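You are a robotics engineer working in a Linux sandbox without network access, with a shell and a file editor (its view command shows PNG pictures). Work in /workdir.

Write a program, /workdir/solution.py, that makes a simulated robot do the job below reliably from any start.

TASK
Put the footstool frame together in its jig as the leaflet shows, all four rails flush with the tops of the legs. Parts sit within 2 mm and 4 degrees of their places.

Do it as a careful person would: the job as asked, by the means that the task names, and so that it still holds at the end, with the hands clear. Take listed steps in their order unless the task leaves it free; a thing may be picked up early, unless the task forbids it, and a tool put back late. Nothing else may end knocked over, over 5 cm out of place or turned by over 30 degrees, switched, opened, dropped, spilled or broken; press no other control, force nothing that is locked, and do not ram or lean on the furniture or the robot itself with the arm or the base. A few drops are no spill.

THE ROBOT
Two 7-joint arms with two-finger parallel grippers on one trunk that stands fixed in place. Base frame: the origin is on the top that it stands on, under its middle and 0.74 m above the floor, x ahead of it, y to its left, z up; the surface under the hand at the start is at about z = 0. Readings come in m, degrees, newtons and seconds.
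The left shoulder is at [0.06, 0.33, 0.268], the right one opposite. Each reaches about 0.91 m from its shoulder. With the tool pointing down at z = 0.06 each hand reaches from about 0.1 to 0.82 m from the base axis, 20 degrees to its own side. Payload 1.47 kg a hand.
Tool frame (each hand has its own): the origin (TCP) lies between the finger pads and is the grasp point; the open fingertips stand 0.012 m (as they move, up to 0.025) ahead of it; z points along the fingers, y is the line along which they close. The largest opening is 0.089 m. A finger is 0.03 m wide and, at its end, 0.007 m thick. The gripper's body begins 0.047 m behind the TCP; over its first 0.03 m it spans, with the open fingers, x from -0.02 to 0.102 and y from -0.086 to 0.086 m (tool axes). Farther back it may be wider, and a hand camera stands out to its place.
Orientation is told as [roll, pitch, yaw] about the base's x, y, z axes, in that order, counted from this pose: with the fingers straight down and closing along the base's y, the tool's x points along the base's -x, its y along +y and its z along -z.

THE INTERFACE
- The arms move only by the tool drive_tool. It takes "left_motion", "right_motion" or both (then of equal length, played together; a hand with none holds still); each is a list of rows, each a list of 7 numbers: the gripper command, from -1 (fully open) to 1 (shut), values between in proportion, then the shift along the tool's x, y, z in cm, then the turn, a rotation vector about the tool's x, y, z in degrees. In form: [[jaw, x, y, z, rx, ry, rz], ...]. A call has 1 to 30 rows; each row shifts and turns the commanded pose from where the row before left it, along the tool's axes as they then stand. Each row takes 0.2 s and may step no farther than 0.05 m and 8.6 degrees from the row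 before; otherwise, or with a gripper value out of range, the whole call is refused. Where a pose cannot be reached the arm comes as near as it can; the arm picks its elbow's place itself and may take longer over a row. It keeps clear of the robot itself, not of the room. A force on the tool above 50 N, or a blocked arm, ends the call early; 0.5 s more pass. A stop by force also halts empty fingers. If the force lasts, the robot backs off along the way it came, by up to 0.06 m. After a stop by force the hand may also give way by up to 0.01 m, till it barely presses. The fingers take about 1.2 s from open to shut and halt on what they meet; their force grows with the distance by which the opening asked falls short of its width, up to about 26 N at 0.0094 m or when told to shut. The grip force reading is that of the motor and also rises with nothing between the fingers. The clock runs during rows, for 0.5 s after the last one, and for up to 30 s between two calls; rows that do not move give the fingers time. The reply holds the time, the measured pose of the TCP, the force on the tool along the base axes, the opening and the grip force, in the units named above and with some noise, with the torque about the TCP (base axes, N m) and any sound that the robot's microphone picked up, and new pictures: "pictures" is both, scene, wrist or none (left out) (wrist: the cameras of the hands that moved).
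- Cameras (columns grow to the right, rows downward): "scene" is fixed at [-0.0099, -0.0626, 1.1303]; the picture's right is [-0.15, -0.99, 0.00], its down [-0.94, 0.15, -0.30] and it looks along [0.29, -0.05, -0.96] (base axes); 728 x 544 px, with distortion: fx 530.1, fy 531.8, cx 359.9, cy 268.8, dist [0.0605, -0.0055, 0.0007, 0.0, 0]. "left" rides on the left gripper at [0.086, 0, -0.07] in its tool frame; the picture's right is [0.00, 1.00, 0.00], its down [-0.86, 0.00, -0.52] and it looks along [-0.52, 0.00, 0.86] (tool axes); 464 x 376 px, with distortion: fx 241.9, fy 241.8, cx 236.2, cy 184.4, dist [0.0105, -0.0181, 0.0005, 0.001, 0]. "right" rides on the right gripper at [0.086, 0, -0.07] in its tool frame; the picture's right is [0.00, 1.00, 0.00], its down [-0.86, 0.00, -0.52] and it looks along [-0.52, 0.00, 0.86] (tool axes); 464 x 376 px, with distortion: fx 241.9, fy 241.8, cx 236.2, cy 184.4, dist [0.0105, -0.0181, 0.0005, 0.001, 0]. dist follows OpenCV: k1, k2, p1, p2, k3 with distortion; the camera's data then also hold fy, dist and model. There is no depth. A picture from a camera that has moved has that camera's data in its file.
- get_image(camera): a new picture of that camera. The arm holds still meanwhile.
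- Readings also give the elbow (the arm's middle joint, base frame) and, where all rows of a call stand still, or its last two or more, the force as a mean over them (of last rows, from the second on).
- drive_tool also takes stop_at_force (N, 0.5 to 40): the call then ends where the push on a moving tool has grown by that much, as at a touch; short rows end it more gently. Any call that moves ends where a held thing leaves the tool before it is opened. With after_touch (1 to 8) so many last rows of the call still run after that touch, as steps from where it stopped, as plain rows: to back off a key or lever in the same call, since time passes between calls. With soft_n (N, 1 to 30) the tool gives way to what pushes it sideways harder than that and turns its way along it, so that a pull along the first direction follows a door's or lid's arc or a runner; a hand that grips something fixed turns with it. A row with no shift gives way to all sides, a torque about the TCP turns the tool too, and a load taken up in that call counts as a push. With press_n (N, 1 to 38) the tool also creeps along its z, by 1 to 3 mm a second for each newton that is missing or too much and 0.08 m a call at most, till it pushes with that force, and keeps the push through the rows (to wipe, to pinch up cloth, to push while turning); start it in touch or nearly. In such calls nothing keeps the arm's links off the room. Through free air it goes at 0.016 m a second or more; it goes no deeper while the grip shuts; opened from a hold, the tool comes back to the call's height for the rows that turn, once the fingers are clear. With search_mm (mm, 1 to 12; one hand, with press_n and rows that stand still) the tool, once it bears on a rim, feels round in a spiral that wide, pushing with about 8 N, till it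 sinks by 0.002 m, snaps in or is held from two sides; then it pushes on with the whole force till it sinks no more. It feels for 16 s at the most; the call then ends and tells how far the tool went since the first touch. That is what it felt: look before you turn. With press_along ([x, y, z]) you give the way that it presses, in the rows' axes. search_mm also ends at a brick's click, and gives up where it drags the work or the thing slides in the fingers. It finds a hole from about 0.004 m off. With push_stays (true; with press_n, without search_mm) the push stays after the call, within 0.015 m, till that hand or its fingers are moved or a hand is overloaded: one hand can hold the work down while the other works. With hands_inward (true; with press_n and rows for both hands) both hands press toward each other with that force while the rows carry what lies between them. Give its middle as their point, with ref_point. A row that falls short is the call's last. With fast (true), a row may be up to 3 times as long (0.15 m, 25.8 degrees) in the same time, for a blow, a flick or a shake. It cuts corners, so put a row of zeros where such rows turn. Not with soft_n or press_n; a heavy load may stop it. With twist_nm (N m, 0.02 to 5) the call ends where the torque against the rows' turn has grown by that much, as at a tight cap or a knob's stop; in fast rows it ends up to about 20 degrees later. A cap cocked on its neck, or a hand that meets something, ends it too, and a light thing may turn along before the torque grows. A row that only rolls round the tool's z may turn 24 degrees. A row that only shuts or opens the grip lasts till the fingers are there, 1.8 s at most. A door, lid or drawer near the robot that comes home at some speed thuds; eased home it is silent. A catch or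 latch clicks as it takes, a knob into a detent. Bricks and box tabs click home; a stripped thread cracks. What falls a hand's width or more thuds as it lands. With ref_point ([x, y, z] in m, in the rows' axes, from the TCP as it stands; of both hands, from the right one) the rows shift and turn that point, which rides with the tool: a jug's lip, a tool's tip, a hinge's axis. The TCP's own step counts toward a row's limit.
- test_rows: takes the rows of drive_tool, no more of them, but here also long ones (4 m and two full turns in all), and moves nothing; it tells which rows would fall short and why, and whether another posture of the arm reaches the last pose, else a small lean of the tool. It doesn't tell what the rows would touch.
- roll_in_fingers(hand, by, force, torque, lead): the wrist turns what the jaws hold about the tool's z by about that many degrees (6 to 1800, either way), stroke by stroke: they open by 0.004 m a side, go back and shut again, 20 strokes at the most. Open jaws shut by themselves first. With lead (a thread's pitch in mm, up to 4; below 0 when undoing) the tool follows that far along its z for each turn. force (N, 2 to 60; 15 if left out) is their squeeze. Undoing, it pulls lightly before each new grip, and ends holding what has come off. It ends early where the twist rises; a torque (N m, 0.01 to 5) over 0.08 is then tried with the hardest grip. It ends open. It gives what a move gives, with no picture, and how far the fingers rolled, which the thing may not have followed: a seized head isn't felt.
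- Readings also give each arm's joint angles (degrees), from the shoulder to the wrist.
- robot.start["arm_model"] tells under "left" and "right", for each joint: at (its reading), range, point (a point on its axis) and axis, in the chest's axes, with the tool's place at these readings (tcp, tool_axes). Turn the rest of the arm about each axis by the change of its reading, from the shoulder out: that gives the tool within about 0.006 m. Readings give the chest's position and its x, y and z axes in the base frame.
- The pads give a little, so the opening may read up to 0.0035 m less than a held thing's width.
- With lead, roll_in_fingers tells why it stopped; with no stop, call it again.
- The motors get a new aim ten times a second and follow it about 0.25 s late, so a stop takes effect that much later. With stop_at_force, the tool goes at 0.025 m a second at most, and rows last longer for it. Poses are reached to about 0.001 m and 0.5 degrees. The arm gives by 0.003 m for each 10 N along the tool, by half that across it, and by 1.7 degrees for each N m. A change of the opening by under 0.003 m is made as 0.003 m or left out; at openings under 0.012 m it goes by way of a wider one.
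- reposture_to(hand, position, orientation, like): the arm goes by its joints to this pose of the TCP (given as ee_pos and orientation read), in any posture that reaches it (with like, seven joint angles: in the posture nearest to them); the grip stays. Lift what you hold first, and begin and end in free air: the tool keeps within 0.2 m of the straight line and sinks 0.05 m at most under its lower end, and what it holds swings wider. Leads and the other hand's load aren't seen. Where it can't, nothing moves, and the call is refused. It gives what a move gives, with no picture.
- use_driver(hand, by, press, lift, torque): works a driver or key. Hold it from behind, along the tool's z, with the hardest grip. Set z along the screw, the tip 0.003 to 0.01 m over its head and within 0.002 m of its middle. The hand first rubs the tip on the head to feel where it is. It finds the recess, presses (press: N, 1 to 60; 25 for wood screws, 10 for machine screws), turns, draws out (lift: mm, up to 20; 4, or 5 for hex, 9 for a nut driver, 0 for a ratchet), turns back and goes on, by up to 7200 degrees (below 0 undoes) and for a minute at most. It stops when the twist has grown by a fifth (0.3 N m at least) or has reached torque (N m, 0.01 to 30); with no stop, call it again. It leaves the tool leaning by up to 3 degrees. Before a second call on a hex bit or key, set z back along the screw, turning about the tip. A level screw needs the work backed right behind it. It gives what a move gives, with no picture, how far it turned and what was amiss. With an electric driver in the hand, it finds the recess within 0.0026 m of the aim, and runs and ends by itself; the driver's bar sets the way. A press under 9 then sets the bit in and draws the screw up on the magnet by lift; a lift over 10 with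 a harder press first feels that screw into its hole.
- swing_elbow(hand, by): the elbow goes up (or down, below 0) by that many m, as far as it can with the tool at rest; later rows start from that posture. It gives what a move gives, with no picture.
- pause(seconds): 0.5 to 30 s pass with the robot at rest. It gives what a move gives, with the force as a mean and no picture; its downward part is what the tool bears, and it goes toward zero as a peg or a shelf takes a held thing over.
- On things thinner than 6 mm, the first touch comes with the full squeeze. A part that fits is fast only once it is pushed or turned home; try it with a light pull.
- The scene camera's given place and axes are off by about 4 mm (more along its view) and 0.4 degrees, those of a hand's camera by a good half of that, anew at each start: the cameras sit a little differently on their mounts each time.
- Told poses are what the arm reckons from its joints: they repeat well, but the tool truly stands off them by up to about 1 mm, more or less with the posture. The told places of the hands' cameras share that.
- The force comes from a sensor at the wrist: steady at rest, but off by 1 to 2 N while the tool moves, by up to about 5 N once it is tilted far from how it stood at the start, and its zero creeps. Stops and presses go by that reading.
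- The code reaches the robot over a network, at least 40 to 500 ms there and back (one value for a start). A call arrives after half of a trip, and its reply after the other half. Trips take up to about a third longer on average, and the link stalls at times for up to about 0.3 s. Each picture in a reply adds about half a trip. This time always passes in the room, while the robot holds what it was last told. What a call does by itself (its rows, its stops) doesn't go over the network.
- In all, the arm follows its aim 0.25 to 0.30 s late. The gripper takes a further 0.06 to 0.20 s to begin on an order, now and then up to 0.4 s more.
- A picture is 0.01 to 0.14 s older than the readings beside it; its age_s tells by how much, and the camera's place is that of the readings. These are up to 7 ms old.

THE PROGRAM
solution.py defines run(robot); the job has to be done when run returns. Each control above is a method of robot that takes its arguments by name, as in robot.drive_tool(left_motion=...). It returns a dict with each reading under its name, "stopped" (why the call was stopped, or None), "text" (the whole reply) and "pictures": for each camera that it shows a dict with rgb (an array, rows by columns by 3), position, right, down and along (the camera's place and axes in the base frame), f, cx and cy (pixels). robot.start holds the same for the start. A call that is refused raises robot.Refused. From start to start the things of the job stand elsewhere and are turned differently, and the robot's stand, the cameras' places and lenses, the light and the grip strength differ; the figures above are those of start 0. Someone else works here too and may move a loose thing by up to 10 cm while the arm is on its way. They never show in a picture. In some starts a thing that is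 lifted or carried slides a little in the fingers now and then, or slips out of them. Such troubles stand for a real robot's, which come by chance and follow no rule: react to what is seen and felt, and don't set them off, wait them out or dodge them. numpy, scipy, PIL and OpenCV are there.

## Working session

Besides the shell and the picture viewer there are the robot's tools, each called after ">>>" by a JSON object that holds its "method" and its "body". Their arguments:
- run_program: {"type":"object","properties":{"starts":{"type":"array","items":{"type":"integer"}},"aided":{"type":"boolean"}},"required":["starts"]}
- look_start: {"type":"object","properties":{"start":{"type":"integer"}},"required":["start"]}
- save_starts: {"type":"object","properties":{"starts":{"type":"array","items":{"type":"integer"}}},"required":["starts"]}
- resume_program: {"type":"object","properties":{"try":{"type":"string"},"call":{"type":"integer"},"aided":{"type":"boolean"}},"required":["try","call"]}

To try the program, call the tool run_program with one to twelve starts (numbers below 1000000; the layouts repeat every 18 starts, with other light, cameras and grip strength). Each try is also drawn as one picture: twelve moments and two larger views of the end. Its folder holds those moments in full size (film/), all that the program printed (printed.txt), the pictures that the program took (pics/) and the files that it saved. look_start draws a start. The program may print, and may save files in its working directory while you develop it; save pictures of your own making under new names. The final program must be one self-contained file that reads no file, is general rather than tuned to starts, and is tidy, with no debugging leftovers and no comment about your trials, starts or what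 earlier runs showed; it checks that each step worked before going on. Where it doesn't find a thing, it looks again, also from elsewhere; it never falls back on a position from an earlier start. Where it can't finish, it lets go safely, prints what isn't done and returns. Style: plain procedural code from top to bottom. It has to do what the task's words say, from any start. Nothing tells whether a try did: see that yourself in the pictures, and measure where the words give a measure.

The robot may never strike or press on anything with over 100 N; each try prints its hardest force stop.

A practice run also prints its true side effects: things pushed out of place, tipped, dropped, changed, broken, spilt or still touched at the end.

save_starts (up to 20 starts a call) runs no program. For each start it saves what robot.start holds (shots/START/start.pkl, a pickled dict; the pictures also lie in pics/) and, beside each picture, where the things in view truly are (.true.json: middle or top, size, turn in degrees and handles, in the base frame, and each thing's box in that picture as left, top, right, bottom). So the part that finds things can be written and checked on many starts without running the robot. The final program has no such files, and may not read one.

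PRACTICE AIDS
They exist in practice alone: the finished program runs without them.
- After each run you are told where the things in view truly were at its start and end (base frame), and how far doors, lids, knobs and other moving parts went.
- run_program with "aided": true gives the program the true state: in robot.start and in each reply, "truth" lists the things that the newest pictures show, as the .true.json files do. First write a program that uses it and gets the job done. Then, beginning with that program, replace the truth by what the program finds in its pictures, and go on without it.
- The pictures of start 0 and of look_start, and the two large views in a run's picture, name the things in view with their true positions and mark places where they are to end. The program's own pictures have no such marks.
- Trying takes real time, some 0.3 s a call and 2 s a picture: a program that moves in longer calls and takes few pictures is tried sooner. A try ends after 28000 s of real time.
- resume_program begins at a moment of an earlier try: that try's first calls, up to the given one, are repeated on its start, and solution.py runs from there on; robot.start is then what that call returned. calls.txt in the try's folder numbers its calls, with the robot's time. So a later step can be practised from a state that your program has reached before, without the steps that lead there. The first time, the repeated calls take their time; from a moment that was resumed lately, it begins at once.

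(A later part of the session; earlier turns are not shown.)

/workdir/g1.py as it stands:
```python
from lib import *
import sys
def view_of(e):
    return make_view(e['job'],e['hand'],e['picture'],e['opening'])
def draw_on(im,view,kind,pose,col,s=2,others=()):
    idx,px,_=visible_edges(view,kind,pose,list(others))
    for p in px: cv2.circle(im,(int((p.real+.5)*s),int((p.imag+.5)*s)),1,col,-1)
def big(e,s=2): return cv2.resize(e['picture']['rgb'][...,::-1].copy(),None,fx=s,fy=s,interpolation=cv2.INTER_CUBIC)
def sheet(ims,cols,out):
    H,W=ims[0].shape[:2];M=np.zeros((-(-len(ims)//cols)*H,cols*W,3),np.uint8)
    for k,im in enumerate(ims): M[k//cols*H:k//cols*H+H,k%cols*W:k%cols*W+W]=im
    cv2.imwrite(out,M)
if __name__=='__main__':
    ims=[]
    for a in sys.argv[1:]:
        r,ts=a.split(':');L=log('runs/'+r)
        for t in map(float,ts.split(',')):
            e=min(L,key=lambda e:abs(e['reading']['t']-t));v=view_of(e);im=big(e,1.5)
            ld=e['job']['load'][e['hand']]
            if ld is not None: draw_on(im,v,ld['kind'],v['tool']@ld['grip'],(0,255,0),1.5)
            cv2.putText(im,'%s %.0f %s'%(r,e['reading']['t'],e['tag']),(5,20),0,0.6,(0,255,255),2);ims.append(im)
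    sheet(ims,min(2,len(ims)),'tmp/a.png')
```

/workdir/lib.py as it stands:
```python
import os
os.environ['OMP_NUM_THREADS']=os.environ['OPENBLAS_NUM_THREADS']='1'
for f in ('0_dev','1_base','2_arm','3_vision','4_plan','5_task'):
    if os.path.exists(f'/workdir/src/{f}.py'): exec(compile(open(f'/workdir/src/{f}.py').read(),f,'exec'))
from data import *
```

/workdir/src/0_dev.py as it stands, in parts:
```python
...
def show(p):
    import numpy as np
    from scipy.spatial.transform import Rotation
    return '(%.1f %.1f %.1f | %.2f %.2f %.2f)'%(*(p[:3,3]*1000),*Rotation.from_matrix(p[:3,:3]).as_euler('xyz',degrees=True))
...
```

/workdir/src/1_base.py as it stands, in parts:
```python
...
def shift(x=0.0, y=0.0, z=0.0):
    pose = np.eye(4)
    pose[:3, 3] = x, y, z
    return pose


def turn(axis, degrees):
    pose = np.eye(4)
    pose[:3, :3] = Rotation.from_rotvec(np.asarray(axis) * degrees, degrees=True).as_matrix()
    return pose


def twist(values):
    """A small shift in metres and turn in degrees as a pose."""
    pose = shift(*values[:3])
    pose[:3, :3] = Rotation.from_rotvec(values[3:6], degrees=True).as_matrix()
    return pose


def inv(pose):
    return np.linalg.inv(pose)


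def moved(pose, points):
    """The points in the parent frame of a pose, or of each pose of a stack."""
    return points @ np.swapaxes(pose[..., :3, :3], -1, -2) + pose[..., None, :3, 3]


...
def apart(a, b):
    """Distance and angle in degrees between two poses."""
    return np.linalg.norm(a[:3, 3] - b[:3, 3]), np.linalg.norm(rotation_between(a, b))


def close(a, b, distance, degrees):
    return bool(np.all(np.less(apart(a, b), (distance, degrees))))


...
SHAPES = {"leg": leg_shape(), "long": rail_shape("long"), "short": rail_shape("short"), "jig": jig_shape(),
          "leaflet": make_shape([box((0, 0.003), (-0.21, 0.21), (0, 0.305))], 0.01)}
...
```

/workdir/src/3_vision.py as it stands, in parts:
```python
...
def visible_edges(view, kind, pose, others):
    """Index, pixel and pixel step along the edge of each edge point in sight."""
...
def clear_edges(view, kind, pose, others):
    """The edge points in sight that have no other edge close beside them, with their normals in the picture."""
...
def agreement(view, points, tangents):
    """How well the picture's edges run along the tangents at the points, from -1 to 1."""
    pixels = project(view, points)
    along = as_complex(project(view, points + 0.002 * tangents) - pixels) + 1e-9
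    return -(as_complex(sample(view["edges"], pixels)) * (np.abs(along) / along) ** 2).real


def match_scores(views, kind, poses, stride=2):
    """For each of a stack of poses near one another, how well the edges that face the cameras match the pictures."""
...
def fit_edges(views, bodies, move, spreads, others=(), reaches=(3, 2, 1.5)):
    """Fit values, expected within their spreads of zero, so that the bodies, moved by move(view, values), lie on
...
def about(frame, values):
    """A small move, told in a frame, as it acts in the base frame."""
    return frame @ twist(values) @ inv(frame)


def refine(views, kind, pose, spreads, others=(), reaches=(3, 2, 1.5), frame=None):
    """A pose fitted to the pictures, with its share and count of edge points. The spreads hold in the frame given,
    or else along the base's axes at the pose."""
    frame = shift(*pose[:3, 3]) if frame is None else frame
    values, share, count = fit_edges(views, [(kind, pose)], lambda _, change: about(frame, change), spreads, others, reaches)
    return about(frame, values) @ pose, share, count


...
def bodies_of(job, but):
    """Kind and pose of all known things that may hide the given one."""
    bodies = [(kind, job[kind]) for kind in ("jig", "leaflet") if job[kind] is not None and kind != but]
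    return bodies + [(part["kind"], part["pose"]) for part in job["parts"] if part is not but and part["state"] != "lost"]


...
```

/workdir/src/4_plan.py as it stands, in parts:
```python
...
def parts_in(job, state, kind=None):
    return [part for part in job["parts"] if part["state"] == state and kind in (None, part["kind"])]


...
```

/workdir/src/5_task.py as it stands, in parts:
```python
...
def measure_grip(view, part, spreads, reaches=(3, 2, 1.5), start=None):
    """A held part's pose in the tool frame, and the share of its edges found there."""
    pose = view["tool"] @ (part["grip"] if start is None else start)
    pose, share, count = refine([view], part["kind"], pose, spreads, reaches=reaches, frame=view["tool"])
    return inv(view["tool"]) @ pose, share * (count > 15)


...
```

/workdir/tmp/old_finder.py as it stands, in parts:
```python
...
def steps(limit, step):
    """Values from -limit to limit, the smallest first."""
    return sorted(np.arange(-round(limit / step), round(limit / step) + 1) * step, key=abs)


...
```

View /workdir/tmp/a.png

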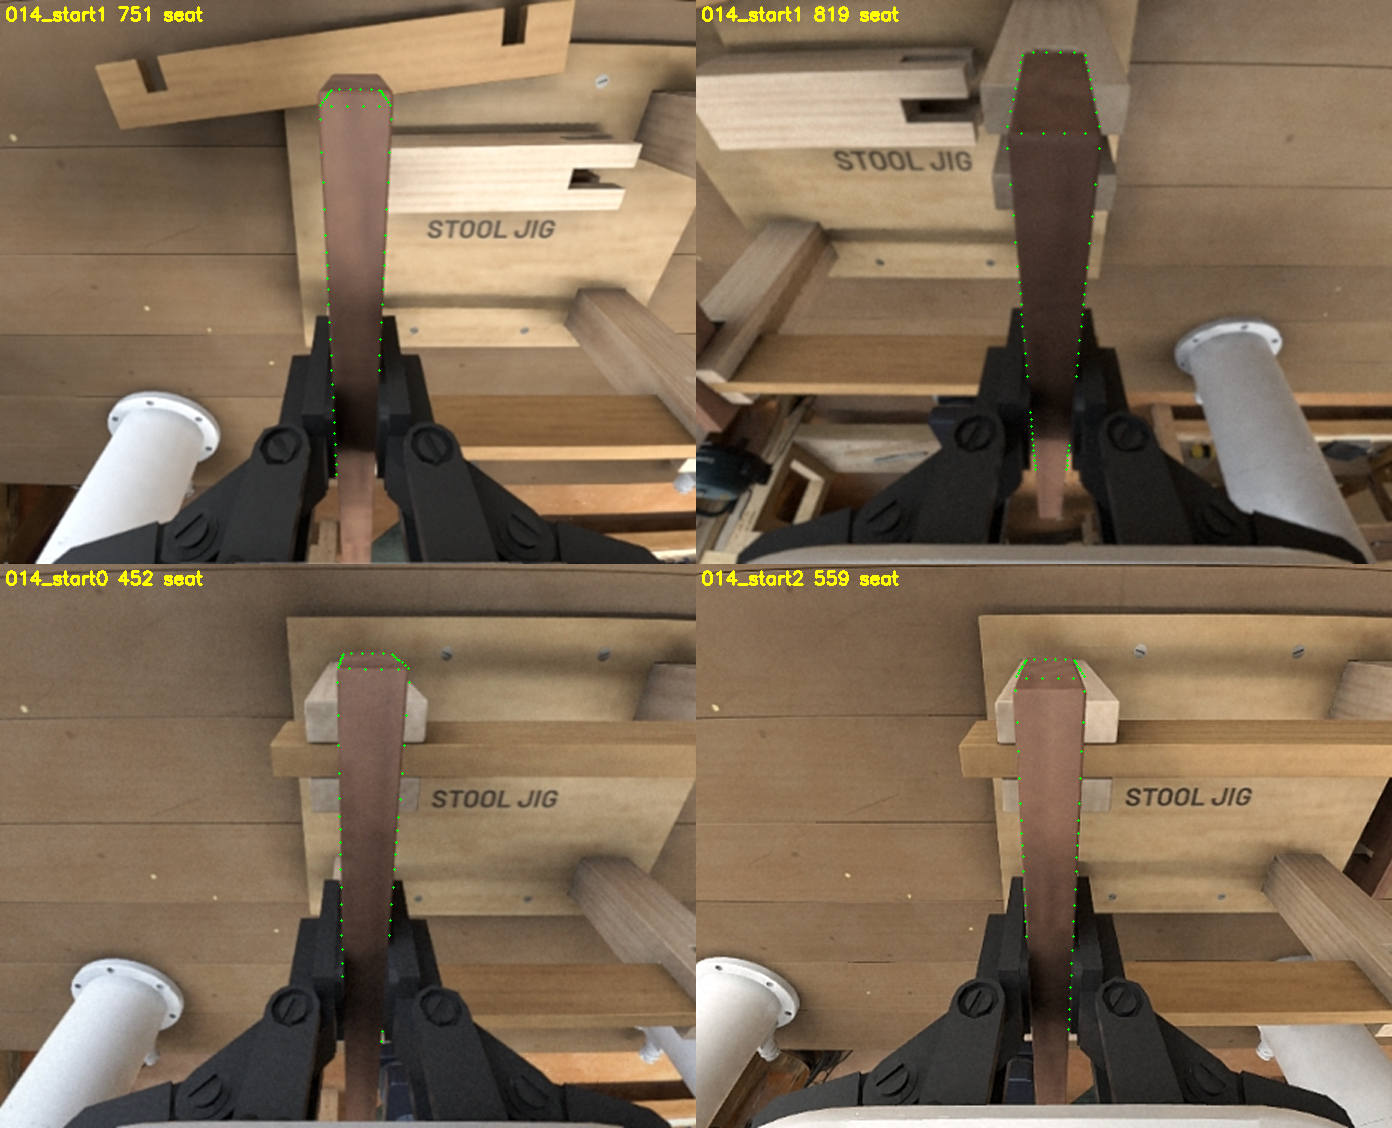

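```bash
cd /workdir && cp -r src tmp/src_014 && grep -n -A22 "WOOD_TONES\|def wood_of" tmp/old_finder.py | head -70; cat > g4.py <<'EOF'
from g1 import *
import time
def note(*a): pass
def placed(job):
    return [("jig", job["jig"])] + [(part["kind"], part["pose"]) for part in job["parts"] if part["state"] == "seated"]
def locate2(job, view, but=None, power=1):
    fixed = [("jig", job["jig"])] + [(part["kind"], part["pose"]) for part in parts_in(job,'seated') if part is not but]
    others = [(part["kind"], part["pose"]) for part in job["parts"] if part["state"] in ("loose", "held") or part is but]
    shifts = np.array(list(itertools.product(steps(0.003, 0.0005), steps(0.003, 0.0005), steps(0.001, 0.001))))
    scores = 0
    for kind, pose in fixed:
        index = clear_edges(view, kind, pose, [body for body in fixed if body[1] is not pose] + others)[0]
        if len(index):
            points, edges = moved(pose, SHAPES[kind]["points"][index]), SHAPES[kind]["edge"][index]
            weights = np.bincount(edges)[edges] ** -0.4 / np.linalg.norm(points - view["camera"][:3, 3], axis=1)**power
            scores = scores + agreement(view, points - shifts[:, None], SHAPES[kind]["tangents"][index] @ pose[:3, :3].T) @ weights
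    first = shift(*shifts[np.argmax(scores)])
    rough = dict(view, tool=first @ view["tool"], camera=first @ view["camera"])
    values, share, count = fit_edges([rough], fixed, lambda _, change: inv(about(rough["tool"], change)),
                                     (0.001, 0.001, 0.001, 0.1, 0.1, 0.15), others)
    c = about(rough["tool"], values) @ first
    out = inv(view['tool'])@c@view['tool']
    view["tool"], view["camera"] = c @ view["tool"], c @ view["camera"]
    return out, share, count
def locate1(job, view):
    fixed = placed(job)
    others = [(part["kind"], part["pose"]) for part in job["parts"] if part["state"] in ("loose", "held")]
    values, share, count = fit_edges([view], fixed, lambda _, change: inv(about(view["tool"], change)),(0.001, 0.001, 0.001, 0.1, 0.1, 0.15), others)
    return twist(values),share,count
for r in sys.argv[1:]:
    print(r)
    for e in log('runs/'+r):
        if e['tag'] not in('seat','seated'): continue
        job=e['job'];v=view_of(e);ld=job['load'][e['hand']]
        if ld is not None: ld['pose']=v['tool']@ld['grip']
        a=locate1(job,v)
        but=None
        if ld is None: but=min(parts_in(job,'seated'),key=lambda p:np.linalg.norm((p['pose']-v['tool'])[:2,3]))
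        t=time.time();b=locate2(job,v,but);t=time.time()-t
        s=''
        for p in parts_in(job,'seated'):
            if apart(p['pose'],v['camera'])[0]<0.23 or p is but:
                q,sh,n=refine([v],p['kind'],p['pose'],(0.0007,0.0007,0.0003,0.15,0.15,1 if p['kind']=='leg' else .4),bodies_of(job,p),(2,1.5))
                if n>15: s+=' %s%s%s %.2f/%d'%('*'*(p is but),p['kind'],((q-p['pose'])[:2,3]*1000).round(1),sh,n)
        print('%4.0f %6s %5s'%(e['reading']['t'],e['tag'],ld['kind'] if ld else ''),(a[0][:3,3]*1000).round(1),'%.2f'%a[1],'|',(b[0][:3,3]*1000).round(1),'%.2f %d'%b[1:],s)
EOF
python g4.py 014_start1 014_start3
```

```text
6:WOOD_TONES = {"leg": (0.55, -0.20, -0.13), "long": (0.45, 0.01, 0.07), "short": (0.03, 0.11, -0.07), None: (0, 0, 0)}
7-
8-
9:def wood_of(views, kind, pose, others):
10-    """The kind of part whose wood the top of this pose shows, judged against the table round it."""
11-    shape, found = SHAPES[kind], []
12-    points = moved(pose, shape["points"] - 0.003 * shape["outwards"])
13-    points = points[points[:, 2] > points[:, 2].max() - 0.002] + 0.0035 * Z
14-    ring = (np.exp(1j * np.linspace(0, 2 * np.pi, 60)) * np.array([[0.05], [0.08], [0.11]])).ravel()
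15-    ring = np.column_stack([ring.real, ring.imag, 0 * ring.real]) + pose[:3, 3] * [1, 1, 0]
16-    for view in views:
17-        tones = []
18-        for spots in (points, ring):
19-            pixels = project(view, spots)[None]
20-            shown = sample(view["free"], pixels, cv2.INTER_NEAREST)[0] > 0
21-            for other, at in others:
22-                shown[shown] = ~hidden(spots[shown], view["camera"][:3, 3], at, SHAPES[other]["bounds"][None], 0.002)
23-            tones.append(sample(view["tones"], pixels)[0, shown])
24-        if min(map(len, tones)) > 20:
25-            found.append(np.median(tones[0], axis=0) - np.median(tones[1], axis=0))
26-    tone = np.median(found, axis=0) if found else np.zeros(3)
27:    return min(WOOD_TONES, key=lambda wood: np.linalg.norm((tone - WOOD_TONES[wood]) * [0.3, 1, 1]))
28-
29-
30-def overlaps(kind, pose, others):
31-    points = moved(pose, skin(SHAPES[kind]["bounds"][None] + [[0.004], [-0.004]], 0.01))
32-    return any(distance_to_box(moved(inv(at), points), SHAPES[other]["bounds"]).min() < 0.001 or
33-               other == "leaflet" and inside(BEHIND_LEAFLET, moved(inv(at), points)).any() for other, at in others)
34-
35-
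36-BEHIND_LEAFLET = box((0, 0.2), (-0.2, 0.2), (-0.1, 0.3))[None]
37-
38-
39-def steps(limit, step):
40-    """Values from -limit to limit, the smallest first."""
41-    return sorted(np.arange(-round(limit / step), round(limit / step) + 1) * step, key=abs)
42-
43-
44-def slid_to_match(views, kind, pose):
45-    """The pose moved on the table, first across and then along the part, to where it matches best."""
46-    along = pose[:3, 2 if kind == "leg" else 0]
47-    if abs(along[2]) > 0.7:
48-        return pose
49-    across = np.cross(Z, along)
014_start1
 150   seat   leg [ 0.3 -0.4  0.9] 1.00 | [ 0.3 -0.4  1. ] 1.00 170 
 167 seated       [ 0.6 -1.   1. ] 0.94 | [ 0.3 -0.7  1. ] 1.00 216  *leg[-0.3  0.3] 0.88/114
 200   seat   leg [ 0.3 -0.6  0.8] 0.87 | [ 0.3 -0.7  1. ] 0.86 174 
 218 seated       [ 0.4 -0.6  1.2] 0.87 | [ 0.2 -0.8  1.3] 0.89 292  *leg[0.2 0.5] 0.94/112
 245   seat   leg [ 0.3 -0.7  0.4] 0.88 | [ 0.3 -0.8  0.7] 0.89 186 
 261 seated       [ 0.  -0.4  0.7] 0.95 | [-0.  -0.8  1.1] 0.95 289  *leg[0.1 0.4] 0.91/110
 286   seat   leg [-0.  -0.2  0.7] 0.81 | [-0.1 -0.2  1.1] 0.69 107  leg[0.1 0.1] 0.66/55
 302 seated       [0.4 0.  0.7] 0.87 | [ 0.4 -0.   0.9] 0.85 193  *leg[ 0.2 -0.1] 0.91/110
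 344   seat  long [ 1.  -1.   0.6] 0.72 | [ 1.1 -1.1  0.5] 0.72 278  leg[ 0.3 -0.3] 0.85/43
 354   seat  long [ 0.5 -0.4  0.6] 0.45 | [ 1.8 -1.3  0.2] 0.68 186  leg[ 0. -0.] 0.80/69 leg[0.3 0.7] 0.73/18
 357   seat  long [0.3 0.3 0.8] 0.49 | [1.9 0.2 0.7] 0.64 172  leg[-0. -0.] 0.73/58 leg[0.1 0.3] 0.41/19
 360   seat  long [0.2 0.3 0.8] 0.48 | [1.9 0.2 0.7] 0.68 172  leg[-0. -0.] 0.75/59 leg[-0.   0.1] 0.41/19
 363   seat  long [0.2 0.3 0.8] 0.49 | [1.9 0.2 0.6] 0.66 172  leg[-0. -0.] 0.67/58 leg[0.  0.1] 0.41/19
 366   seat  long [0.2 0.4 0.8] 0.48 | [1.9 0.2 0.5] 0.67 171  leg[-0. -0.] 0.67/57 leg[-0.   0.2] 0.41/19
 378 seated       [ 0.5 -0.6  0.5] 0.75 | [ 1.1 -0.9  0.6] 0.75 363  *long[-0.4  0.7] 0.85/100 leg[ 0.1 -0.4] 0.74/64
 411   seat  long [ 0.8 -0.6  0.7] 0.67 | [ 1.  -1.5  1. ] 0.72 383  leg[ 0.2 -0.2] 0.84/55
 421   seat  long [ 0.8 -0.7  0.1] 0.76 | [ 0.8 -0.7  0.2] 0.75 254  leg[-0.3  0.4] 0.69/29 leg[ 0. -0.] 0.83/93
 434 seated       [ 0.5 -0.3  0.5] 0.85 | [ 0.5 -0.2  0.6] 0.87 516  long[-0.   0.3] 0.96/100 *leg[ 0.1 -0.1] 0.76/99
 466   seat short [ 1.3 -0.1  0.1] 0.80 | [ 1.4 -0.1  0. ] 0.80 334  long[ 0.1 -0.1] 0.85/67 leg[-0.1  0.1] 0.92/54
 475   seat short [ 1.3 -0.5  0.3] 0.80 | [ 1.3 -0.5  0.3] 0.79 273  long[-0.1 -0.2] 0.81/49 leg[0.  0.1] 0.88/72
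 511 seated       [-0.2  0.6 -0.1] 0.71 | [-0.1  0.2 -0.5] 0.71 316  long[0.2 0.1] 0.60/99 *short[-0.   0.6] 0.62/50 leg[0.  0.1] 1.00/23
 683   seat  long [ 1.1 -0.   0.4] 0.58 | [1.3 0.  0.4] 0.61 328  leg[-0.  -0.2] 0.77/42
 693   seat  long [1.  0.  0.2] 0.49 | [ 1.7 -0.   0.1] 0.71 185  leg[-0.  0.] 0.79/64 leg[-0.  -0.3] 0.54/20
 696   seat  long [ 0.9 -0.2  0.4] 0.46 | [ 1.6 -0.2  0.2] 0.64 184  leg[-0.  0.] 0.74/68 leg[-0.  -0.3] 0.42/20
 699   seat  long [ 0.7 -0.2  0.1] 0.45 | [ 1.7 -0.2  0.1] 0.60 182  leg[-0.  0.] 0.71/66 leg[-0.  -0.2] 0.53/20
 702   seat  long [ 1.1 -0.2  0.3] 0.48 | [ 1.7 -0.2  0. ] 0.61 182  leg[-0.   0.1] 0.68/68 leg[-0.  -0.2] 0.53/20
 705   seat  long [ 1.1 -0.1  0.2] 0.49 | [ 1.6 -0.1  0.2] 0.62 182  leg[-0.   0.1] 0.72/68 leg[-0.1 -0.2] 0.42/20
 718 seated       [ 1.2 -0.2  0.5] 0.66 | [ 1.3 -0.2  0.4] 0.67 463  *long[ 0.1 -0.2] 0.68/104 leg[-0.1 -0. ] 0.74/72
 751   seat short [ 0.8 -0.3  1.1] 0.57 | [ 0.9 -0.4  1.2] 0.58 352  long[-0.1  0. ] 0.34/75 leg[ 0.1 -0. ] 0.26/36
 760   seat short [-0.2 -0.6  1.7] 0.47 | [ 0.2 -2.9  1.4] 0.47 247  long[ 0.2 -0.1] 0.21/53 leg[-0.2 -0.2] 0.26/54
 763   seat short [-0.6 -0.5 -1.3] 0.26 | [-3.8 -2.6  0.3] 0.31 268  long[ 0.6 -0. ] 0.36/54 leg[-0.4 -0.1] 0.28/56
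 766   seat short [ 0.1 -0.9  0.8] 0.32 | [ 0.  -2.2  1.5] 0.34 267  long[ 0.2 -0. ] 0.08/56 leg[-0.3 -0.2] 0.28/58
 769   seat short [ 0.4 -0.9  0.4] 0.38 | [ 0.2 -1.9  0.9] 0.35 260  long[ 0.1 -0.1] 0.35/57 leg[-0.5 -0.2] 0.25/57
 783 seated       [ 0.1 -0.4  1.3] 0.60 | [ 0.  -0.5  1.4] 0.60 487  long[ 0.2 -0.1] 0.22/82 leg[ 0.3 -0.1] 0.15/41 *short[ 0.8 -0.1] 0.75/54
 819   seat short [ 1.1 -0.8  0.6] 0.57 | [ 2.1 -1.4  0. ] 0.58 341  long[0.4 0. ] 0.16/68 leg[-0.3 -0. ] 0.80/61
 827   seat short [0.8 0.  0.7] 0.54 | [ 2.2 -0.8 -0.4] 0.55 290  long[-0.2  0. ] 0.14/52 leg[-0. -0.] 0.85/75
 842 seated       [ 1.1 -1.1  0.1] 0.63 | [ 1.  -1.   0.1] 0.63 494  long[ 0.3 -0. ] 0.24/82 *leg[-0.6 -0.3] 0.79/78 short[-0.1 -0.2] 0.82/74
1394   seat   leg [ 1.1 -0.7  0.5] 0.85 | [ 1.1 -0.7  0.7] 0.86 162 
1412 seated       [ 1.3 -0.9 -0. ] 0.77 | [ 1.3 -0.7 -0. ] 0.79 357  *leg[ 0.3 -0.1] 0.75/113
014_start3
 135   seat   leg [ 0.5 -0.3  0.1] 1.00 | [ 0.5 -0.4  0.1] 1.00 171 
 151 seated       [ 0.5 -0.4 -0.4] 0.96 | [ 0.6 -0.3 -0.1] 1.00 222  *leg[ 0.2 -0. ] 0.91/112
 186   seat   leg [ 0.4 -0.2  0.3] 0.93 | [ 0.3 -0.2  0.5] 0.93 174  leg[0.4 0.1] 0.84/56
 202 seated       [ 0.3 -0.2  0.2] 0.87 | [0.4 0.2 0.7] 0.94 291  *leg[-0.4 -0.2] 0.90/117
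 239   seat   leg [ 0.1 -0.9  0.3] 0.94 | [-0.  -1.1  0.8] 0.96 146 
 246   seat   leg [ 0.6 -0.8  0.3] 0.92 | [ 0.5 -1.1  0.8] 0.97 145 
 254   seat   leg [ 0.5 -0.8  0.3] 0.96 | [ 0.5 -1.   0.7] 0.97 134 
 270 seated       [ 0.3 -0.4  0.1] 0.86 | [ 0.2 -0.9  0.9] 0.86 231  *leg[0.2 0.5] 0.92/112
 302   seat   leg [-0.1 -0.2  0.6] 0.83 | [-0.  -0.2  0.9] 0.84 94  leg[0.1 0. ] 0.74/44
 318 seated       [-0.2 -0.8  0.9] 0.84 | [-0.  -0.5  1. ] 0.87 179  *leg[-0.6  0. ] 0.95/110
 352   seat  long [ 0.3 -0.7  0.4] 0.82 | [ 0.4 -0.6  0.7] 0.83 307  leg[0.2 0. ] 0.65/40
 362   seat  long [ 0.4 -0.6  0.4] 0.90 | [ 0.5 -0.6  0.3] 0.90 193  leg[-0.  -0.1] 0.94/61 leg[-0.3  0.1] 1.00/22
 364   seat  long [ 0.4 -0.5  0.1] 0.95 | [ 0.4 -0.5  0.1] 0.95 194  leg[ 0.  -0.1] 0.91/61 leg[-0.3  0.1] 1.00/22
 366   seat  long [ 0.3 -0.5  0.1] 0.96 | [ 0.3 -0.5  0.1] 0.96 194  leg[ 0.  -0.1] 0.91/61 leg[-0.3  0.1] 1.00/22
 369   seat  long [ 0.3 -0.5  0.2] 0.96 | [ 0.3 -0.5  0.2] 0.96 193  leg[ 0. -0.] 0.91/61 leg[-0.2  0.1] 1.00/22
 371   seat  long [ 0.3 -0.5  0.2] 0.97 | [ 0.3 -0.5  0.2] 0.97 193  leg[ 0. -0.] 0.92/61 leg[-0.3  0.1] 1.00/22
 383 seated       [ 0.3 -0.4  0.1] 0.91 | [ 0.4 -0.4  0.1] 0.95 386  *long[0.2 0.5] 0.86/103 leg[0. 0.] 0.93/72
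 454   seat  long [ 0.3 -0.7  0.8] 0.88 | [ 0.3 -0.7  0.8] 0.88 356  leg[-0.  -0.1] 0.70/40
 464   seat  long [ 0.7 -0.8  0.1] 0.82 | [ 0.7 -0.8  0.1] 0.83 194  leg[0.1 0.4] 0.96/21 leg[-0.  -0.1] 0.89/59
 466   seat  long [ 0.4 -0.5  0.1] 0.82 | [ 0.5 -0.5 -0. ] 0.83 186  leg[0.  0.4] 0.92/21 leg[ 0.  -0.1] 0.92/58
 468   seat  long [ 0.3 -0.4  0.2] 0.83 | [ 0.3 -0.4  0.2] 0.85 186  leg[0.  0.2] 0.92/21 leg[ 0.  -0.1] 0.94/58
 480 seated       [ 0.2 -0.7  0.8] 0.92 | [ 0.2 -0.7  0.9] 0.93 469  *long[-0.   0.7] 0.82/106 leg[0. 0.] 0.97/68
 507   seat short [ 0.8 -0.9 -0.4] 0.80 | [ 1.2 -1.1 -0. ] 0.84 315  long[ 0.1 -0. ] 0.68/64 leg[-0.1  0.1] 0.88/56
 515   seat short [ 0.9 -0.8  0.1] 0.82 | [ 0.9 -0.9  0.1] 0.85 268  long[-0.2  0.5] 0.78/49 leg[-0.2 -0. ] 0.88/71
 517   seat short [ 0.7 -0.3 -0.1] 0.87 | [ 0.7 -0.3 -0.1] 0.89 266  long[-0.1  0.1] 0.83/51 leg[-0.1 -0. ] 0.95/69
 520   seat short [ 0.6 -0.3  0. ] 0.92 | [ 0.6 -0.3 -0. ] 0.91 266  long[-0.   0.1] 0.88/51 leg[-0. -0.] 0.95/69
 522   seat short [ 0.6 -0.3  0. ] 0.91 | [ 0.6 -0.3  0. ] 0.91 267  long[-0.   0.1] 0.89/51 leg[-0. -0.] 0.93/69
 524   seat short [ 0.6 -0.3  0.2] 0.90 | [ 0.6 -0.3  0.2] 0.90 270  long[-0.   0.1] 0.96/50 leg[0. 0.] 0.95/70
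 538 seated       [ 0.1 -0.6  0.2] 0.81 | [ 0.1 -1.2  0.4] 0.81 509  long[ 0.1 -0.2] 0.94/78 short[-0.1 -0. ] 0.96/74 *leg[0.  0.6] 0.98/79
 563   seat short [ 0.  -0.5  0.3] 0.90 | [ 0.  -0.5  0.3] 0.89 375  long[-0.  -0.2] 0.89/79 leg[-0.4  0. ] 0.80/35
 571   seat short [ 0.2 -0.4 -0. ] 0.91 | [ 0.2 -0.4 -0. ] 0.91 271  long[-0.1 -0. ] 0.88/60 leg[-0.3  0.1] 0.83/51
 573   seat short [-0.1 -0.3  0.2] 0.90 | [-0.1 -0.4  0.2] 0.90 272  long[ 0.  -0.1] 0.94/60 leg[-0.  0.] 0.89/51
 576   seat short [-0.  -0.4  0.1] 0.90 | [-0.  -0.4  0.1] 0.90 272  long[ 0. -0.] 0.93/60 leg[0. 0.] 0.93/51
 578   seat short [-0.  -0.4  0.1] 0.92 | [-0.  -0.4  0.1] 0.92 271  long[ 0. -0.] 0.95/60 leg[-0.  0.] 0.93/52
 580   seat short [ 0.   0.2 -0. ] 0.86 | [ 0.   0.2 -0. ] 0.86 271  long[ 0.  -0.5] 0.92/61 leg[-0.  0.] 0.96/50
 593 seated       [-0.4 -0.1  0.3] 0.91 | [-0.4 -0.1  0.4] 0.93 553  *short[ 0.  -0.2] 0.87/64 long[0.1 0.5] 0.97/89 leg[-0.   0.1] 1.00/70
```

```bash
cd /workdir && cat > g5.py <<'EOF'
from g1 import *
import time
def note(*a): pass
def edge_support(view, kind, poses, index):
    shape = SHAPES[kind]
    edges = shape["edge"][index]
    seen = agreement(view, moved(poses, shape["points"][index]), shape["tangents"][index] @ np.swapaxes(poses[..., :3, :3], -1, -2))
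    return seen, np.bincount(edges)[edges] ** -0.6

def evidence(view, kind, pose):
    index = visible_edges(view, kind, pose, ())[0]
    if len(index) == 0:
        return 0.0
    seen, weights = edge_support(view, kind, pose[None], index)
    return (seen[0] - 0.2) @ weights

def follow2(view, part, verbose=False):
    kind, spreads = part["kind"], (0.003, 0.0003, 0.003, 0.1, 2, 0.15)
    slides = np.array([shift(x, 0, z) @ turn(Y, pitch) @ part["grip"] for x in steps(0.024, 0.002)
                       for z in np.arange(-0.004, 0.031, 0.002) for pitch in [*steps(10, 2), *range(-60, -10, 4), *range(12, 61, 4)]])
    soft = dict(view, edges=cv2.GaussianBlur(view["edges"], (0, 0), 2.5))
    scores = match_scores([soft], kind, view["tool"] @ slides, 1)
    starts = [part["grip"]]
    for k in np.argsort(-scores)[:300]:
        if len(starts) < 12 and not any(close(inv(slides[k]), inv(start), 0.003, 3) for start in starts):
            starts.append(slides[k])
    fits = [measure_grip(view, part, spreads, (5, 3, 2, 1.5), start) for start in starts]
    ev = [evidence(view, kind, view["tool"] @ grip) for grip, _ in fits]
    if verbose:
        for (g,s),e_ in zip(fits,ev): print('      ',show(g@inv(part['grip'])),round(s,2),round(e_,1))
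    return fits, ev
if __name__=='__main__':
  for r in sys.argv[1:]:
    print(r);last=None
    for e in log('runs/'+r):
        job=e['job'];ld=job['load'][e['hand']]
        first=last=='gripped';last=e['tag']
        if e['tag'] not in('seat','spot','offer','empty') or not first or ld is None: continue
        v=view_of(e);t=time.time()
        fits,ev=follow2(v,ld);t=time.time()-t
        k=int(np.argmax(ev));far=[j for j in range(len(fits)) if not close(inv(fits[j][0]),inv(fits[k][0]),0.002,2)]
        j=max(far,key=lambda j:ev[j])
        f=lambda k:'%s %.2f %.1f'%(show(fits[k][0]@inv(ld['grip'])),fits[k][1],ev[k])
        print('%4.0f %5s'%(e['reading']['t'],ld['kind']),'%.1f'%ev[0],k,f(k),' // ',f(j),'%.1fs'%t,flush=True)
EOF
(python g5.py 014_start1 014_start2 014_start17 > tmp/o1.txt &  python g5.py 014_start5 014_start3 014_start0 > tmp/o2.txt; wait); cat tmp/o1.txt tmp/o2.txt
```

```text
014_start1
 150   leg 15.1 11 (-0.2 0.1 0.1 | 0.02 -0.02 0.01) 0.86 15.1  //  (-3.2 0.0 1.2 | 0.01 1.40 -0.01) 0.54 12.3 2.7s
 200   leg 16.2 6 (-0.5 -0.0 0.3 | -0.01 0.20 0.01) 0.90 16.6  //  (-0.3 -0.0 0.2 | -0.00 3.46 0.00) 0.54 12.6 2.0s
 245   leg 17.7 4 (-0.1 0.0 0.0 | -0.04 0.12 0.05) 0.91 17.7  //  (1.2 0.0 2.8 | -0.02 -0.77 0.02) 0.70 13.4 2.0s
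 286   leg 16.4 5 (-0.6 0.1 0.3 | -0.04 0.33 0.02) 0.84 16.7  //  (-8.6 0.0 5.0 | -0.02 8.60 0.01) 0.47 11.4 1.9s
 344  long 4.4 4 (-0.4 -0.1 -3.6 | 0.01 -4.21 -0.04) 0.77 4.4  //  (0.5 -0.0 -0.2 | 0.00 0.75 -0.03) 0.85 4.4 1.8s
 411  long 7.1 0 (0.3 0.0 -0.2 | 0.00 0.25 -0.00) 0.83 7.1  //  (2.3 0.1 3.9 | -0.00 7.76 0.04) 0.44 2.6 1.8s
 466 short 4.6 2 (-0.2 0.0 1.0 | -0.00 0.57 -0.07) 0.83 4.7  //  (-0.8 -0.1 -1.7 | -0.00 -1.20 0.02) 0.78 3.9 1.4s
 638 short -1.1 9 (4.6 0.0 -1.6 | 0.00 36.51 0.02) 0.48 0.6  //  (-12.6 -0.0 0.0 | -0.00 32.41 -0.00) 0.22 0.0 1.5s
 683  long 4.1 0 (0.6 -0.0 -0.9 | 0.00 0.44 -0.03) 0.86 4.1  //  (-0.8 0.1 -4.8 | -0.00 -7.17 0.01) 0.51 3.6 1.7s
 751 short 0.7 8 (2.4 0.1 2.2 | 0.00 1.56 -0.01) 0.72 5.5  //  (2.4 0.0 -0.1 | 0.00 0.97 0.03) 0.85 5.1 1.5s
 819 short 4.2 0 (-0.1 0.0 0.2 | 0.00 -0.35 0.05) 0.78 4.2  //  (-0.3 0.1 2.6 | -0.00 1.93 0.02) 0.71 3.8 1.5s
 985 short 1.4 0 (-0.1 0.1 0.4 | 0.00 -0.89 0.04) 0.69 1.4  //  (-0.1 0.1 3.0 | 0.00 1.30 0.01) 0.65 1.3 1.7s
1051 short 1.3 0 (-0.4 -0.1 6.3 | 0.00 -3.09 -0.03) 0.45 1.3  //  (-14.2 -0.0 31.3 | -0.00 16.18 -0.06) 0.39 1.2 1.7s
1248   leg 6.2 0 (0.1 -0.1 -0.2 | 0.00 -0.14 0.00) 0.89 6.2  //  (-6.2 -0.0 3.3 | -0.00 1.15 -0.02) 0.53 4.7 1.8s
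1298  long 5.8 11 (0.5 0.0 -0.4 | -0.00 0.26 0.00) 0.94 5.9  //  (-1.7 0.0 -0.1 | -0.00 0.49 0.00) 0.97 5.8 1.7s
1354   leg 3.0 0 (-1.8 0.0 5.0 | -0.01 0.40 0.07) 0.96 3.0  //  (-9.4 0.2 26.2 | -0.01 20.12 -0.01) 0.29 -0.3 2.2s
1394   leg 17.2 6 (-0.2 0.3 0.2 | -0.02 0.35 0.03) 0.75 17.7  //  (-2.2 0.2 0.8 | -0.05 1.23 -0.00) 0.60 15.4 2.0s
014_start2
 147   leg -2.6 11 (-17.9 -0.3 20.7 | 0.10 -0.06 -0.01) 0.88 18.6  //  (-13.6 -0.2 26.5 | 0.03 -3.23 -0.00) 0.61 10.3 2.0s
 198   leg 15.3 9 (-0.2 0.0 0.4 | -0.09 0.06 0.04) 0.93 15.6  //  (0.6 -0.0 0.0 | 0.00 3.85 0.01) 0.59 10.5 2.0s
 240   leg 7.4 1 (-0.2 0.1 3.7 | 0.03 0.22 0.00) 0.90 15.1  //  (-2.4 -0.0 4.9 | 0.00 4.91 -0.02) 0.54 10.3 1.9s
 287   leg 15.3 11 (-0.1 -0.0 0.1 | -0.04 -0.09 0.01) 0.91 15.3  //  (0.3 -0.0 1.2 | -0.00 3.79 -0.00) 0.59 9.9 1.9s
 341  long 5.1 0 (0.5 -0.0 0.2 | 0.00 1.02 -0.02) 0.96 5.1  //  (-20.7 0.0 30.2 | 0.00 40.66 0.00) 0.41 1.4 1.7s
 392  long 5.1 0 (-0.4 -0.0 -0.6 | 0.00 1.33 -0.02) 0.95 5.1  //  (-23.5 0.1 31.6 | 0.01 40.04 0.03) 0.30 2.1 1.8s
 559 short 4.0 0 (-1.0 -0.0 -0.8 | 0.01 1.95 -0.01) 0.90 4.0  //  (9.7 0.0 -0.3 | 0.00 3.55 -0.03) 0.81 2.6 1.4s
 717 short 5.9 0 (0.3 -0.0 -0.5 | -0.00 0.02 0.00) 0.85 5.9  //  (-1.5 0.1 4.0 | -0.00 4.36 0.01) 0.90 5.0 1.5s
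 833 short 4.1 6 (0.1 0.1 -1.6 | 0.01 -0.25 0.04) 0.92 4.1  //  (-0.0 0.1 0.6 | -0.00 0.30 0.03) 0.93 4.1 1.5s
014_start17
 141   leg 14.7 1 (-0.2 0.0 0.1 | -0.02 0.06 -0.00) 0.77 14.8  //  (-0.9 0.0 1.6 | 0.00 3.07 0.00) 0.59 12.6 1.9s
 193   leg 13.5 2 (-0.2 0.0 0.3 | 0.01 0.29 0.02) 0.95 13.6  //  (-1.1 0.1 1.9 | 0.00 3.49 -0.00) 0.59 10.6 1.8s
 486   leg 19.1 0 (-0.1 -0.0 0.0 | -0.00 -0.03 -0.03) 0.74 19.1  //  (0.2 -0.0 2.3 | 0.01 1.29 -0.00) 0.49 11.6 1.9s
 524   leg 15.7 3 (0.2 0.0 -0.1 | -0.05 0.08 0.01) 0.87 15.7  //  (-0.2 0.0 0.9 | 0.01 2.28 0.00) 0.68 14.0 1.9s
 565   leg 14.7 9 (-0.1 0.1 0.0 | -0.01 0.11 0.02) 0.87 14.7  //  (-6.5 -0.1 3.5 | -0.01 7.20 0.01) 0.44 10.9 1.8s
 616  long 3.4 0 (-0.4 -0.0 -0.3 | 0.00 0.02 0.01) 0.88 3.4  //  (13.8 -0.1 3.3 | 0.01 16.33 0.04) 0.52 -0.4 1.9s
 697  long 6.3 10 (-1.4 -0.1 6.0 | -0.00 3.77 -0.02) 0.68 7.6  //  (0.1 0.0 -0.2 | -0.00 -0.40 0.03) 0.85 6.3 1.7s
 876  long 6.0 11 (-0.5 -0.0 2.0 | -0.00 0.96 0.01) 0.76 6.6  //  (-7.4 -0.0 21.8 | 0.00 28.07 -0.04) 0.48 2.5 1.6s
1060  long -4.1 10 (-4.2 0.0 29.5 | -0.00 -7.39 0.00) 0.60 5.8  //  (13.5 0.0 19.5 | 0.00 -27.43 -0.00) 0.52 3.8 1.5s
1205  long 6.0 0 (-0.1 0.0 0.3 | -0.00 0.12 -0.00) 0.81 6.0  //  (-9.5 -0.1 28.2 | 0.01 27.99 0.01) 0.44 1.9 1.8s
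014_start5
 293   leg 1.8 4 (-0.6 0.0 17.7 | 0.01 0.27 -0.04) 0.62 13.6  //  (-1.7 -0.5 19.7 | 0.05 1.77 -0.02) 0.58 11.0 2.7s
 385   leg 8.0 3 (-0.2 0.1 4.1 | -0.07 -0.20 0.04) 0.81 15.4  //  (0.9 -0.0 3.6 | 0.01 1.82 0.00) 0.61 11.9 2.0s
 454   leg 17.1 3 (-0.6 -0.0 0.7 | -0.01 0.37 0.01) 0.82 17.6  //  (0.1 -0.0 0.2 | 0.00 3.64 0.02) 0.42 14.1 2.0s
 512   leg 15.4 2 (-0.9 -0.1 0.7 | 0.07 0.55 -0.03) 0.79 16.5  //  (0.1 0.0 -0.2 | -0.01 2.82 0.02) 0.61 13.3 1.9s
 572  long 4.0 9 (-0.6 0.3 1.2 | -0.01 2.69 -0.08) 0.81 4.9  //  (-11.7 -0.0 20.0 | -0.00 24.86 -0.01) 0.34 2.5 1.7s
 730   leg 15.3 6 (-0.4 -0.1 0.5 | 0.05 0.67 -0.03) 0.71 15.5  //  (0.1 -0.2 7.1 | 0.04 -0.78 -0.03) 0.59 11.4 1.8s
 774   leg 16.1 8 (-1.6 0.2 1.1 | -0.01 0.68 0.01) 0.76 17.4  //  (0.2 0.1 7.2 | -0.04 -1.19 0.03) 0.54 10.0 1.8s
 855   leg 15.7 10 (-0.3 -0.2 0.2 | 0.10 0.31 -0.03) 0.81 15.9  //  (3.6 -0.3 5.0 | 0.03 -2.45 -0.02) 0.50 11.3 1.8s
 899   leg 16.1 1 (-1.3 0.2 0.9 | -0.01 0.61 0.03) 0.81 16.7  //  (0.3 0.1 7.1 | -0.02 -1.17 0.03) 0.56 10.4 1.8s
 990   leg -8.2 1 (2.4 0.1 32.9 | 0.01 45.99 -0.01) 0.48 9.1  //  (-2.0 0.1 33.1 | 0.01 48.65 -0.01) 0.56 8.0 1.9s
1284  long 1.6 0 (-0.1 -0.1 2.5 | -0.00 -1.16 -0.00) 0.83 1.6  //  (-15.8 -0.1 16.5 | 0.00 12.12 -0.01) 0.18 0.9 1.9s
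1341   leg 18.8 4 (-0.2 0.1 0.0 | 0.02 -0.05 0.01) 0.70 18.9  //  (1.0 0.1 2.8 | 0.01 2.30 0.03) 0.51 12.5 2.0s
1400   leg 16.2 1 (-0.6 0.1 0.2 | 0.03 0.22 -0.00) 0.78 16.6  //  (-0.1 0.1 1.1 | 0.00 2.54 0.01) 0.62 12.2 1.8s
1478  long 4.5 0 (0.8 0.1 0.5 | 0.00 0.95 0.01) 0.84 4.5  //  (-9.2 -0.1 28.7 | 0.01 20.42 -0.01) 0.21 -0.7 1.6s
1576   leg -9.4 11 (13.0 0.3 33.4 | -0.01 26.62 0.03) 0.30 4.2  //  (13.3 0.1 32.2 | 0.01 24.44 -0.01) 0.24 3.0 1.9s
014_start3
 135   leg 15.9 1 (-0.4 -0.1 0.7 | 0.04 0.19 -0.03) 0.89 16.1  //  (-1.9 -0.0 2.8 | -0.01 4.30 0.01) 0.51 12.1 2.0s
 186   leg 15.2 9 (0.1 0.1 -0.1 | 0.05 -0.03 0.03) 0.86 15.3  //  (0.2 0.1 0.9 | 0.00 3.33 0.02) 0.54 10.5 1.9s
 239   leg 15.0 1 (-0.6 -0.2 0.7 | 0.04 0.34 -0.02) 0.63 15.5  //  (-0.8 0.0 1.3 | -0.00 3.40 -0.01) 0.62 12.7 1.8s
 302   leg 16.5 7 (-0.5 0.1 0.2 | -0.04 0.23 0.07) 0.86 16.5  //  (0.8 0.1 3.0 | -0.04 -0.61 0.06) 0.68 12.1 1.8s
 352  long 5.5 0 (0.1 0.1 0.3 | 0.00 0.38 -0.09) 0.93 5.5  //  (-22.0 -0.1 31.2 | -0.00 39.72 -0.02) 0.25 1.7 1.9s
 412  long 5.9 1 (-8.5 0.2 12.0 | -0.01 19.90 0.02) 0.67 9.7  //  (-9.7 0.2 15.2 | -0.01 19.78 0.03) 0.77 8.5 1.6s
 454  long 5.3 0 (0.2 0.1 -0.0 | 0.00 0.34 -0.06) 0.85 5.3  //  (-22.4 0.1 31.6 | 0.01 39.93 0.04) 0.32 0.7 1.6s
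 507 short 4.4 9 (-0.1 0.0 1.3 | 0.00 0.16 0.04) 0.80 4.7  //  (-0.3 -0.1 -1.0 | 0.01 -0.93 0.07) 0.82 4.1 1.6s
 563 short 4.3 8 (0.1 0.0 1.1 | 0.00 -0.05 0.00) 0.74 4.6  //  (10.0 0.0 1.7 | 0.00 1.50 0.01) 0.77 3.6 1.4s
014_start0
 140   leg 16.1 3 (-1.1 0.0 1.1 | 0.05 0.50 -0.02) 0.81 16.5  //  (0.2 0.0 0.0 | -0.00 2.59 -0.01) 0.56 13.3 1.8s
 195   leg 15.9 1 (-0.2 0.1 0.2 | -0.04 0.22 0.04) 0.91 15.9  //  (1.1 0.1 3.2 | -0.01 -0.65 0.03) 0.70 12.3 1.8s
 241   leg 16.4 7 (0.0 0.0 0.1 | -0.00 0.15 -0.03) 0.92 16.5  //  (0.5 0.0 -0.4 | 0.01 2.73 -0.05) 0.60 12.9 1.7s
 285   leg 16.9 1 (-0.1 0.0 -0.0 | 0.05 0.03 -0.03) 0.86 17.0  //  (1.2 0.0 3.1 | 0.04 -0.88 -0.02) 0.75 12.3 1.9s
 337  long 5.4 0 (-0.2 0.1 0.9 | 0.00 0.05 -0.03) 0.92 5.4  //  (-6.8 -0.2 23.7 | 0.01 19.98 0.03) 0.41 -0.0 1.9s
 401  long 6.2 0 (-0.1 0.1 0.1 | -0.00 -0.17 -0.03) 0.97 6.2  //  (-11.1 -0.1 21.4 | 0.02 24.28 0.12) 0.35 0.5 1.8s
 452 short 3.5 9 (-0.1 -0.0 0.6 | 0.01 -0.52 -0.01) 0.84 3.5  //  (-0.6 -0.1 10.0 | -0.00 0.76 -0.02) 0.55 2.8 1.5s
 504 short 4.1 6 (0.0 -0.0 -0.1 | 0.01 -0.20 0.02) 0.89 4.3  //  (0.8 -0.1 6.9 | 0.01 3.11 0.08) 0.53 2.2 1.6s
```

```bash
cd /workdir && awk -F'[][|]' '($2>=383 && $2<=460)' runs/014_start3/printed.txt | grep -v "guess" | cut -c1-200; python g1.py 014_start3:400,412,420,454
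```

```text
[383|547] locate [ 0.34 -0.45  0.06 -0.09  0.02  0.04] 0.91 490
[383|547] remeasure leg (75.0 -105.3 87.0 | -0.00 0.01 0.08) 0.99 96
[383|547] remeasure leg (75.1 105.2 86.3 | -0.02 -0.15 -90.33) 0.93 72
[383|547] remeasure long (75.2 0.6 144.0 | 0.00 0.02 89.90) 0.86 103
[383|550] MOVE right long (317.6 -317.4 18.1 | -0.01 -0.01 176.14) (-117.0 0.0 38.6 | 180.00 30.00 180.00) 11.9 0.023 ['spot']
[394|564] recheck short (1.1 1.2 0.0 | 0.02 -0.01 0.24) 0.96 192
[394|564] recheck long (0.7 0.1 0.1 | -0.01 -0.01 -0.02) 1.0 142
[400|570] recheck long (0.7 -0.1 -0.2 | 0.01 -0.03 0.05) 0.87 94
[402|574] gripped 0.012 28.3 (-82.5 0.4 91.6 | 179.97 -30.07 -179.97) 0.95 [-0.4 -0.4  0.3]
[411|587] elbow [-37.1  24.2 -21.8 111.4   1.8  75.5 -15.2] [-37.1  24.1 -21.8 111.5   1.8  75.4 -15.2] [0.0012 0.2244]
[412|590] grip (-1.6 0.1 1.1 | -0.00 2.99 0.04) 0.81 slid (-1.7 0.0 0.4 | 0.01 4.27 0.06) 0.76
[412|590]    grip now (-79.3 0.5 96.9 | 179.97 -33.06 -179.94) 0.81
[417|595] lower 16.9 -> -0.6 [-0.1 -0.3 -0.6] [0.03, -0.02, -0.02]
[419|597] not arrived right [0.0038 0.1439] stopped in row 6 (right hand): the force on the tool changed by as much as was asked; the commanded pose now lies on the row's line, as far along as the too
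[419|597] lower 6.9 -> 3.7 [-0.1 -0.4  0.1] [0.09, 0.02, -0.06]
[424|604] recheck long (0.1 0.1 -0.1 | -0.00 -0.01 -0.15) 0.91 126
[424|605] MOVE right long (179.9 -599.2 17.9 | -0.00 -0.01 134.85) (-40.0 0.0 12.9 | 180.00 0.00 180.00) 9.5 0.032 []
[430|611] elbow [-38.5 -28.6 -22.9 145.5 -12.4  61.4  -7.9] [-58.9 -26.1  -4.3 145.5  -2.3  60.4 -16.6] [0.0008 0.1723]
[432|615] recheck short (-1.4 -2.7 0.0 | -0.01 0.00 0.18) 0.94 66
[432|615] recheck long (-0.6 0.3 0.2 | -0.01 -0.06 0.14) 0.94 126
[438|621] recheck long (-0.2 0.3 -0.1 | -0.01 -0.02 0.00) 0.84 78
[440|626] gripped 0.012 27.6 (-40.2 0.6 12.8 | 179.83 0.10 -179.92) 0.81 [-0.1  0.3  0. ]
[453|649] elbow [ 10.5 -42.2  33.2 149.8  23.1  68.8 -62.1] [ 26.3 -37.3  19.9 150.5  13.   65.5 -53.3] [0.0006 0.1635]
[454|652] grip (0.2 0.1 -0.0 | 0.00 0.33 -0.06) 0.85 slid (0.4 -0.0 1.1 | 0.00 1.32 -0.02) 0.87
[454|652]    grip now (-40.1 0.7 12.8 | 179.82 0.09 -179.96) 0.85
[454|652] locate [ 0.28 -0.72  0.84 -0.11 -0.    0.07] 0.88 358
[454|652] remeasure leg (-75.3 105.0 86.8 | 0.00 -0.01 -0.32) 0.69 41
[460|660] lower 11.0 -> -0.1 [ 0.  -0.2 -0.9] [0.06, -0.01, -0.01]
[460|660] TAP long 0 (-0.1 0.3 39.1 | 0.11 0.04 0.10) [0.05, 0.0, -0.01] (0.5 -0.1 27.9 | 0.11 0.04 -0.00) False -0.2 [0.06, -0.01, -0.01]
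```

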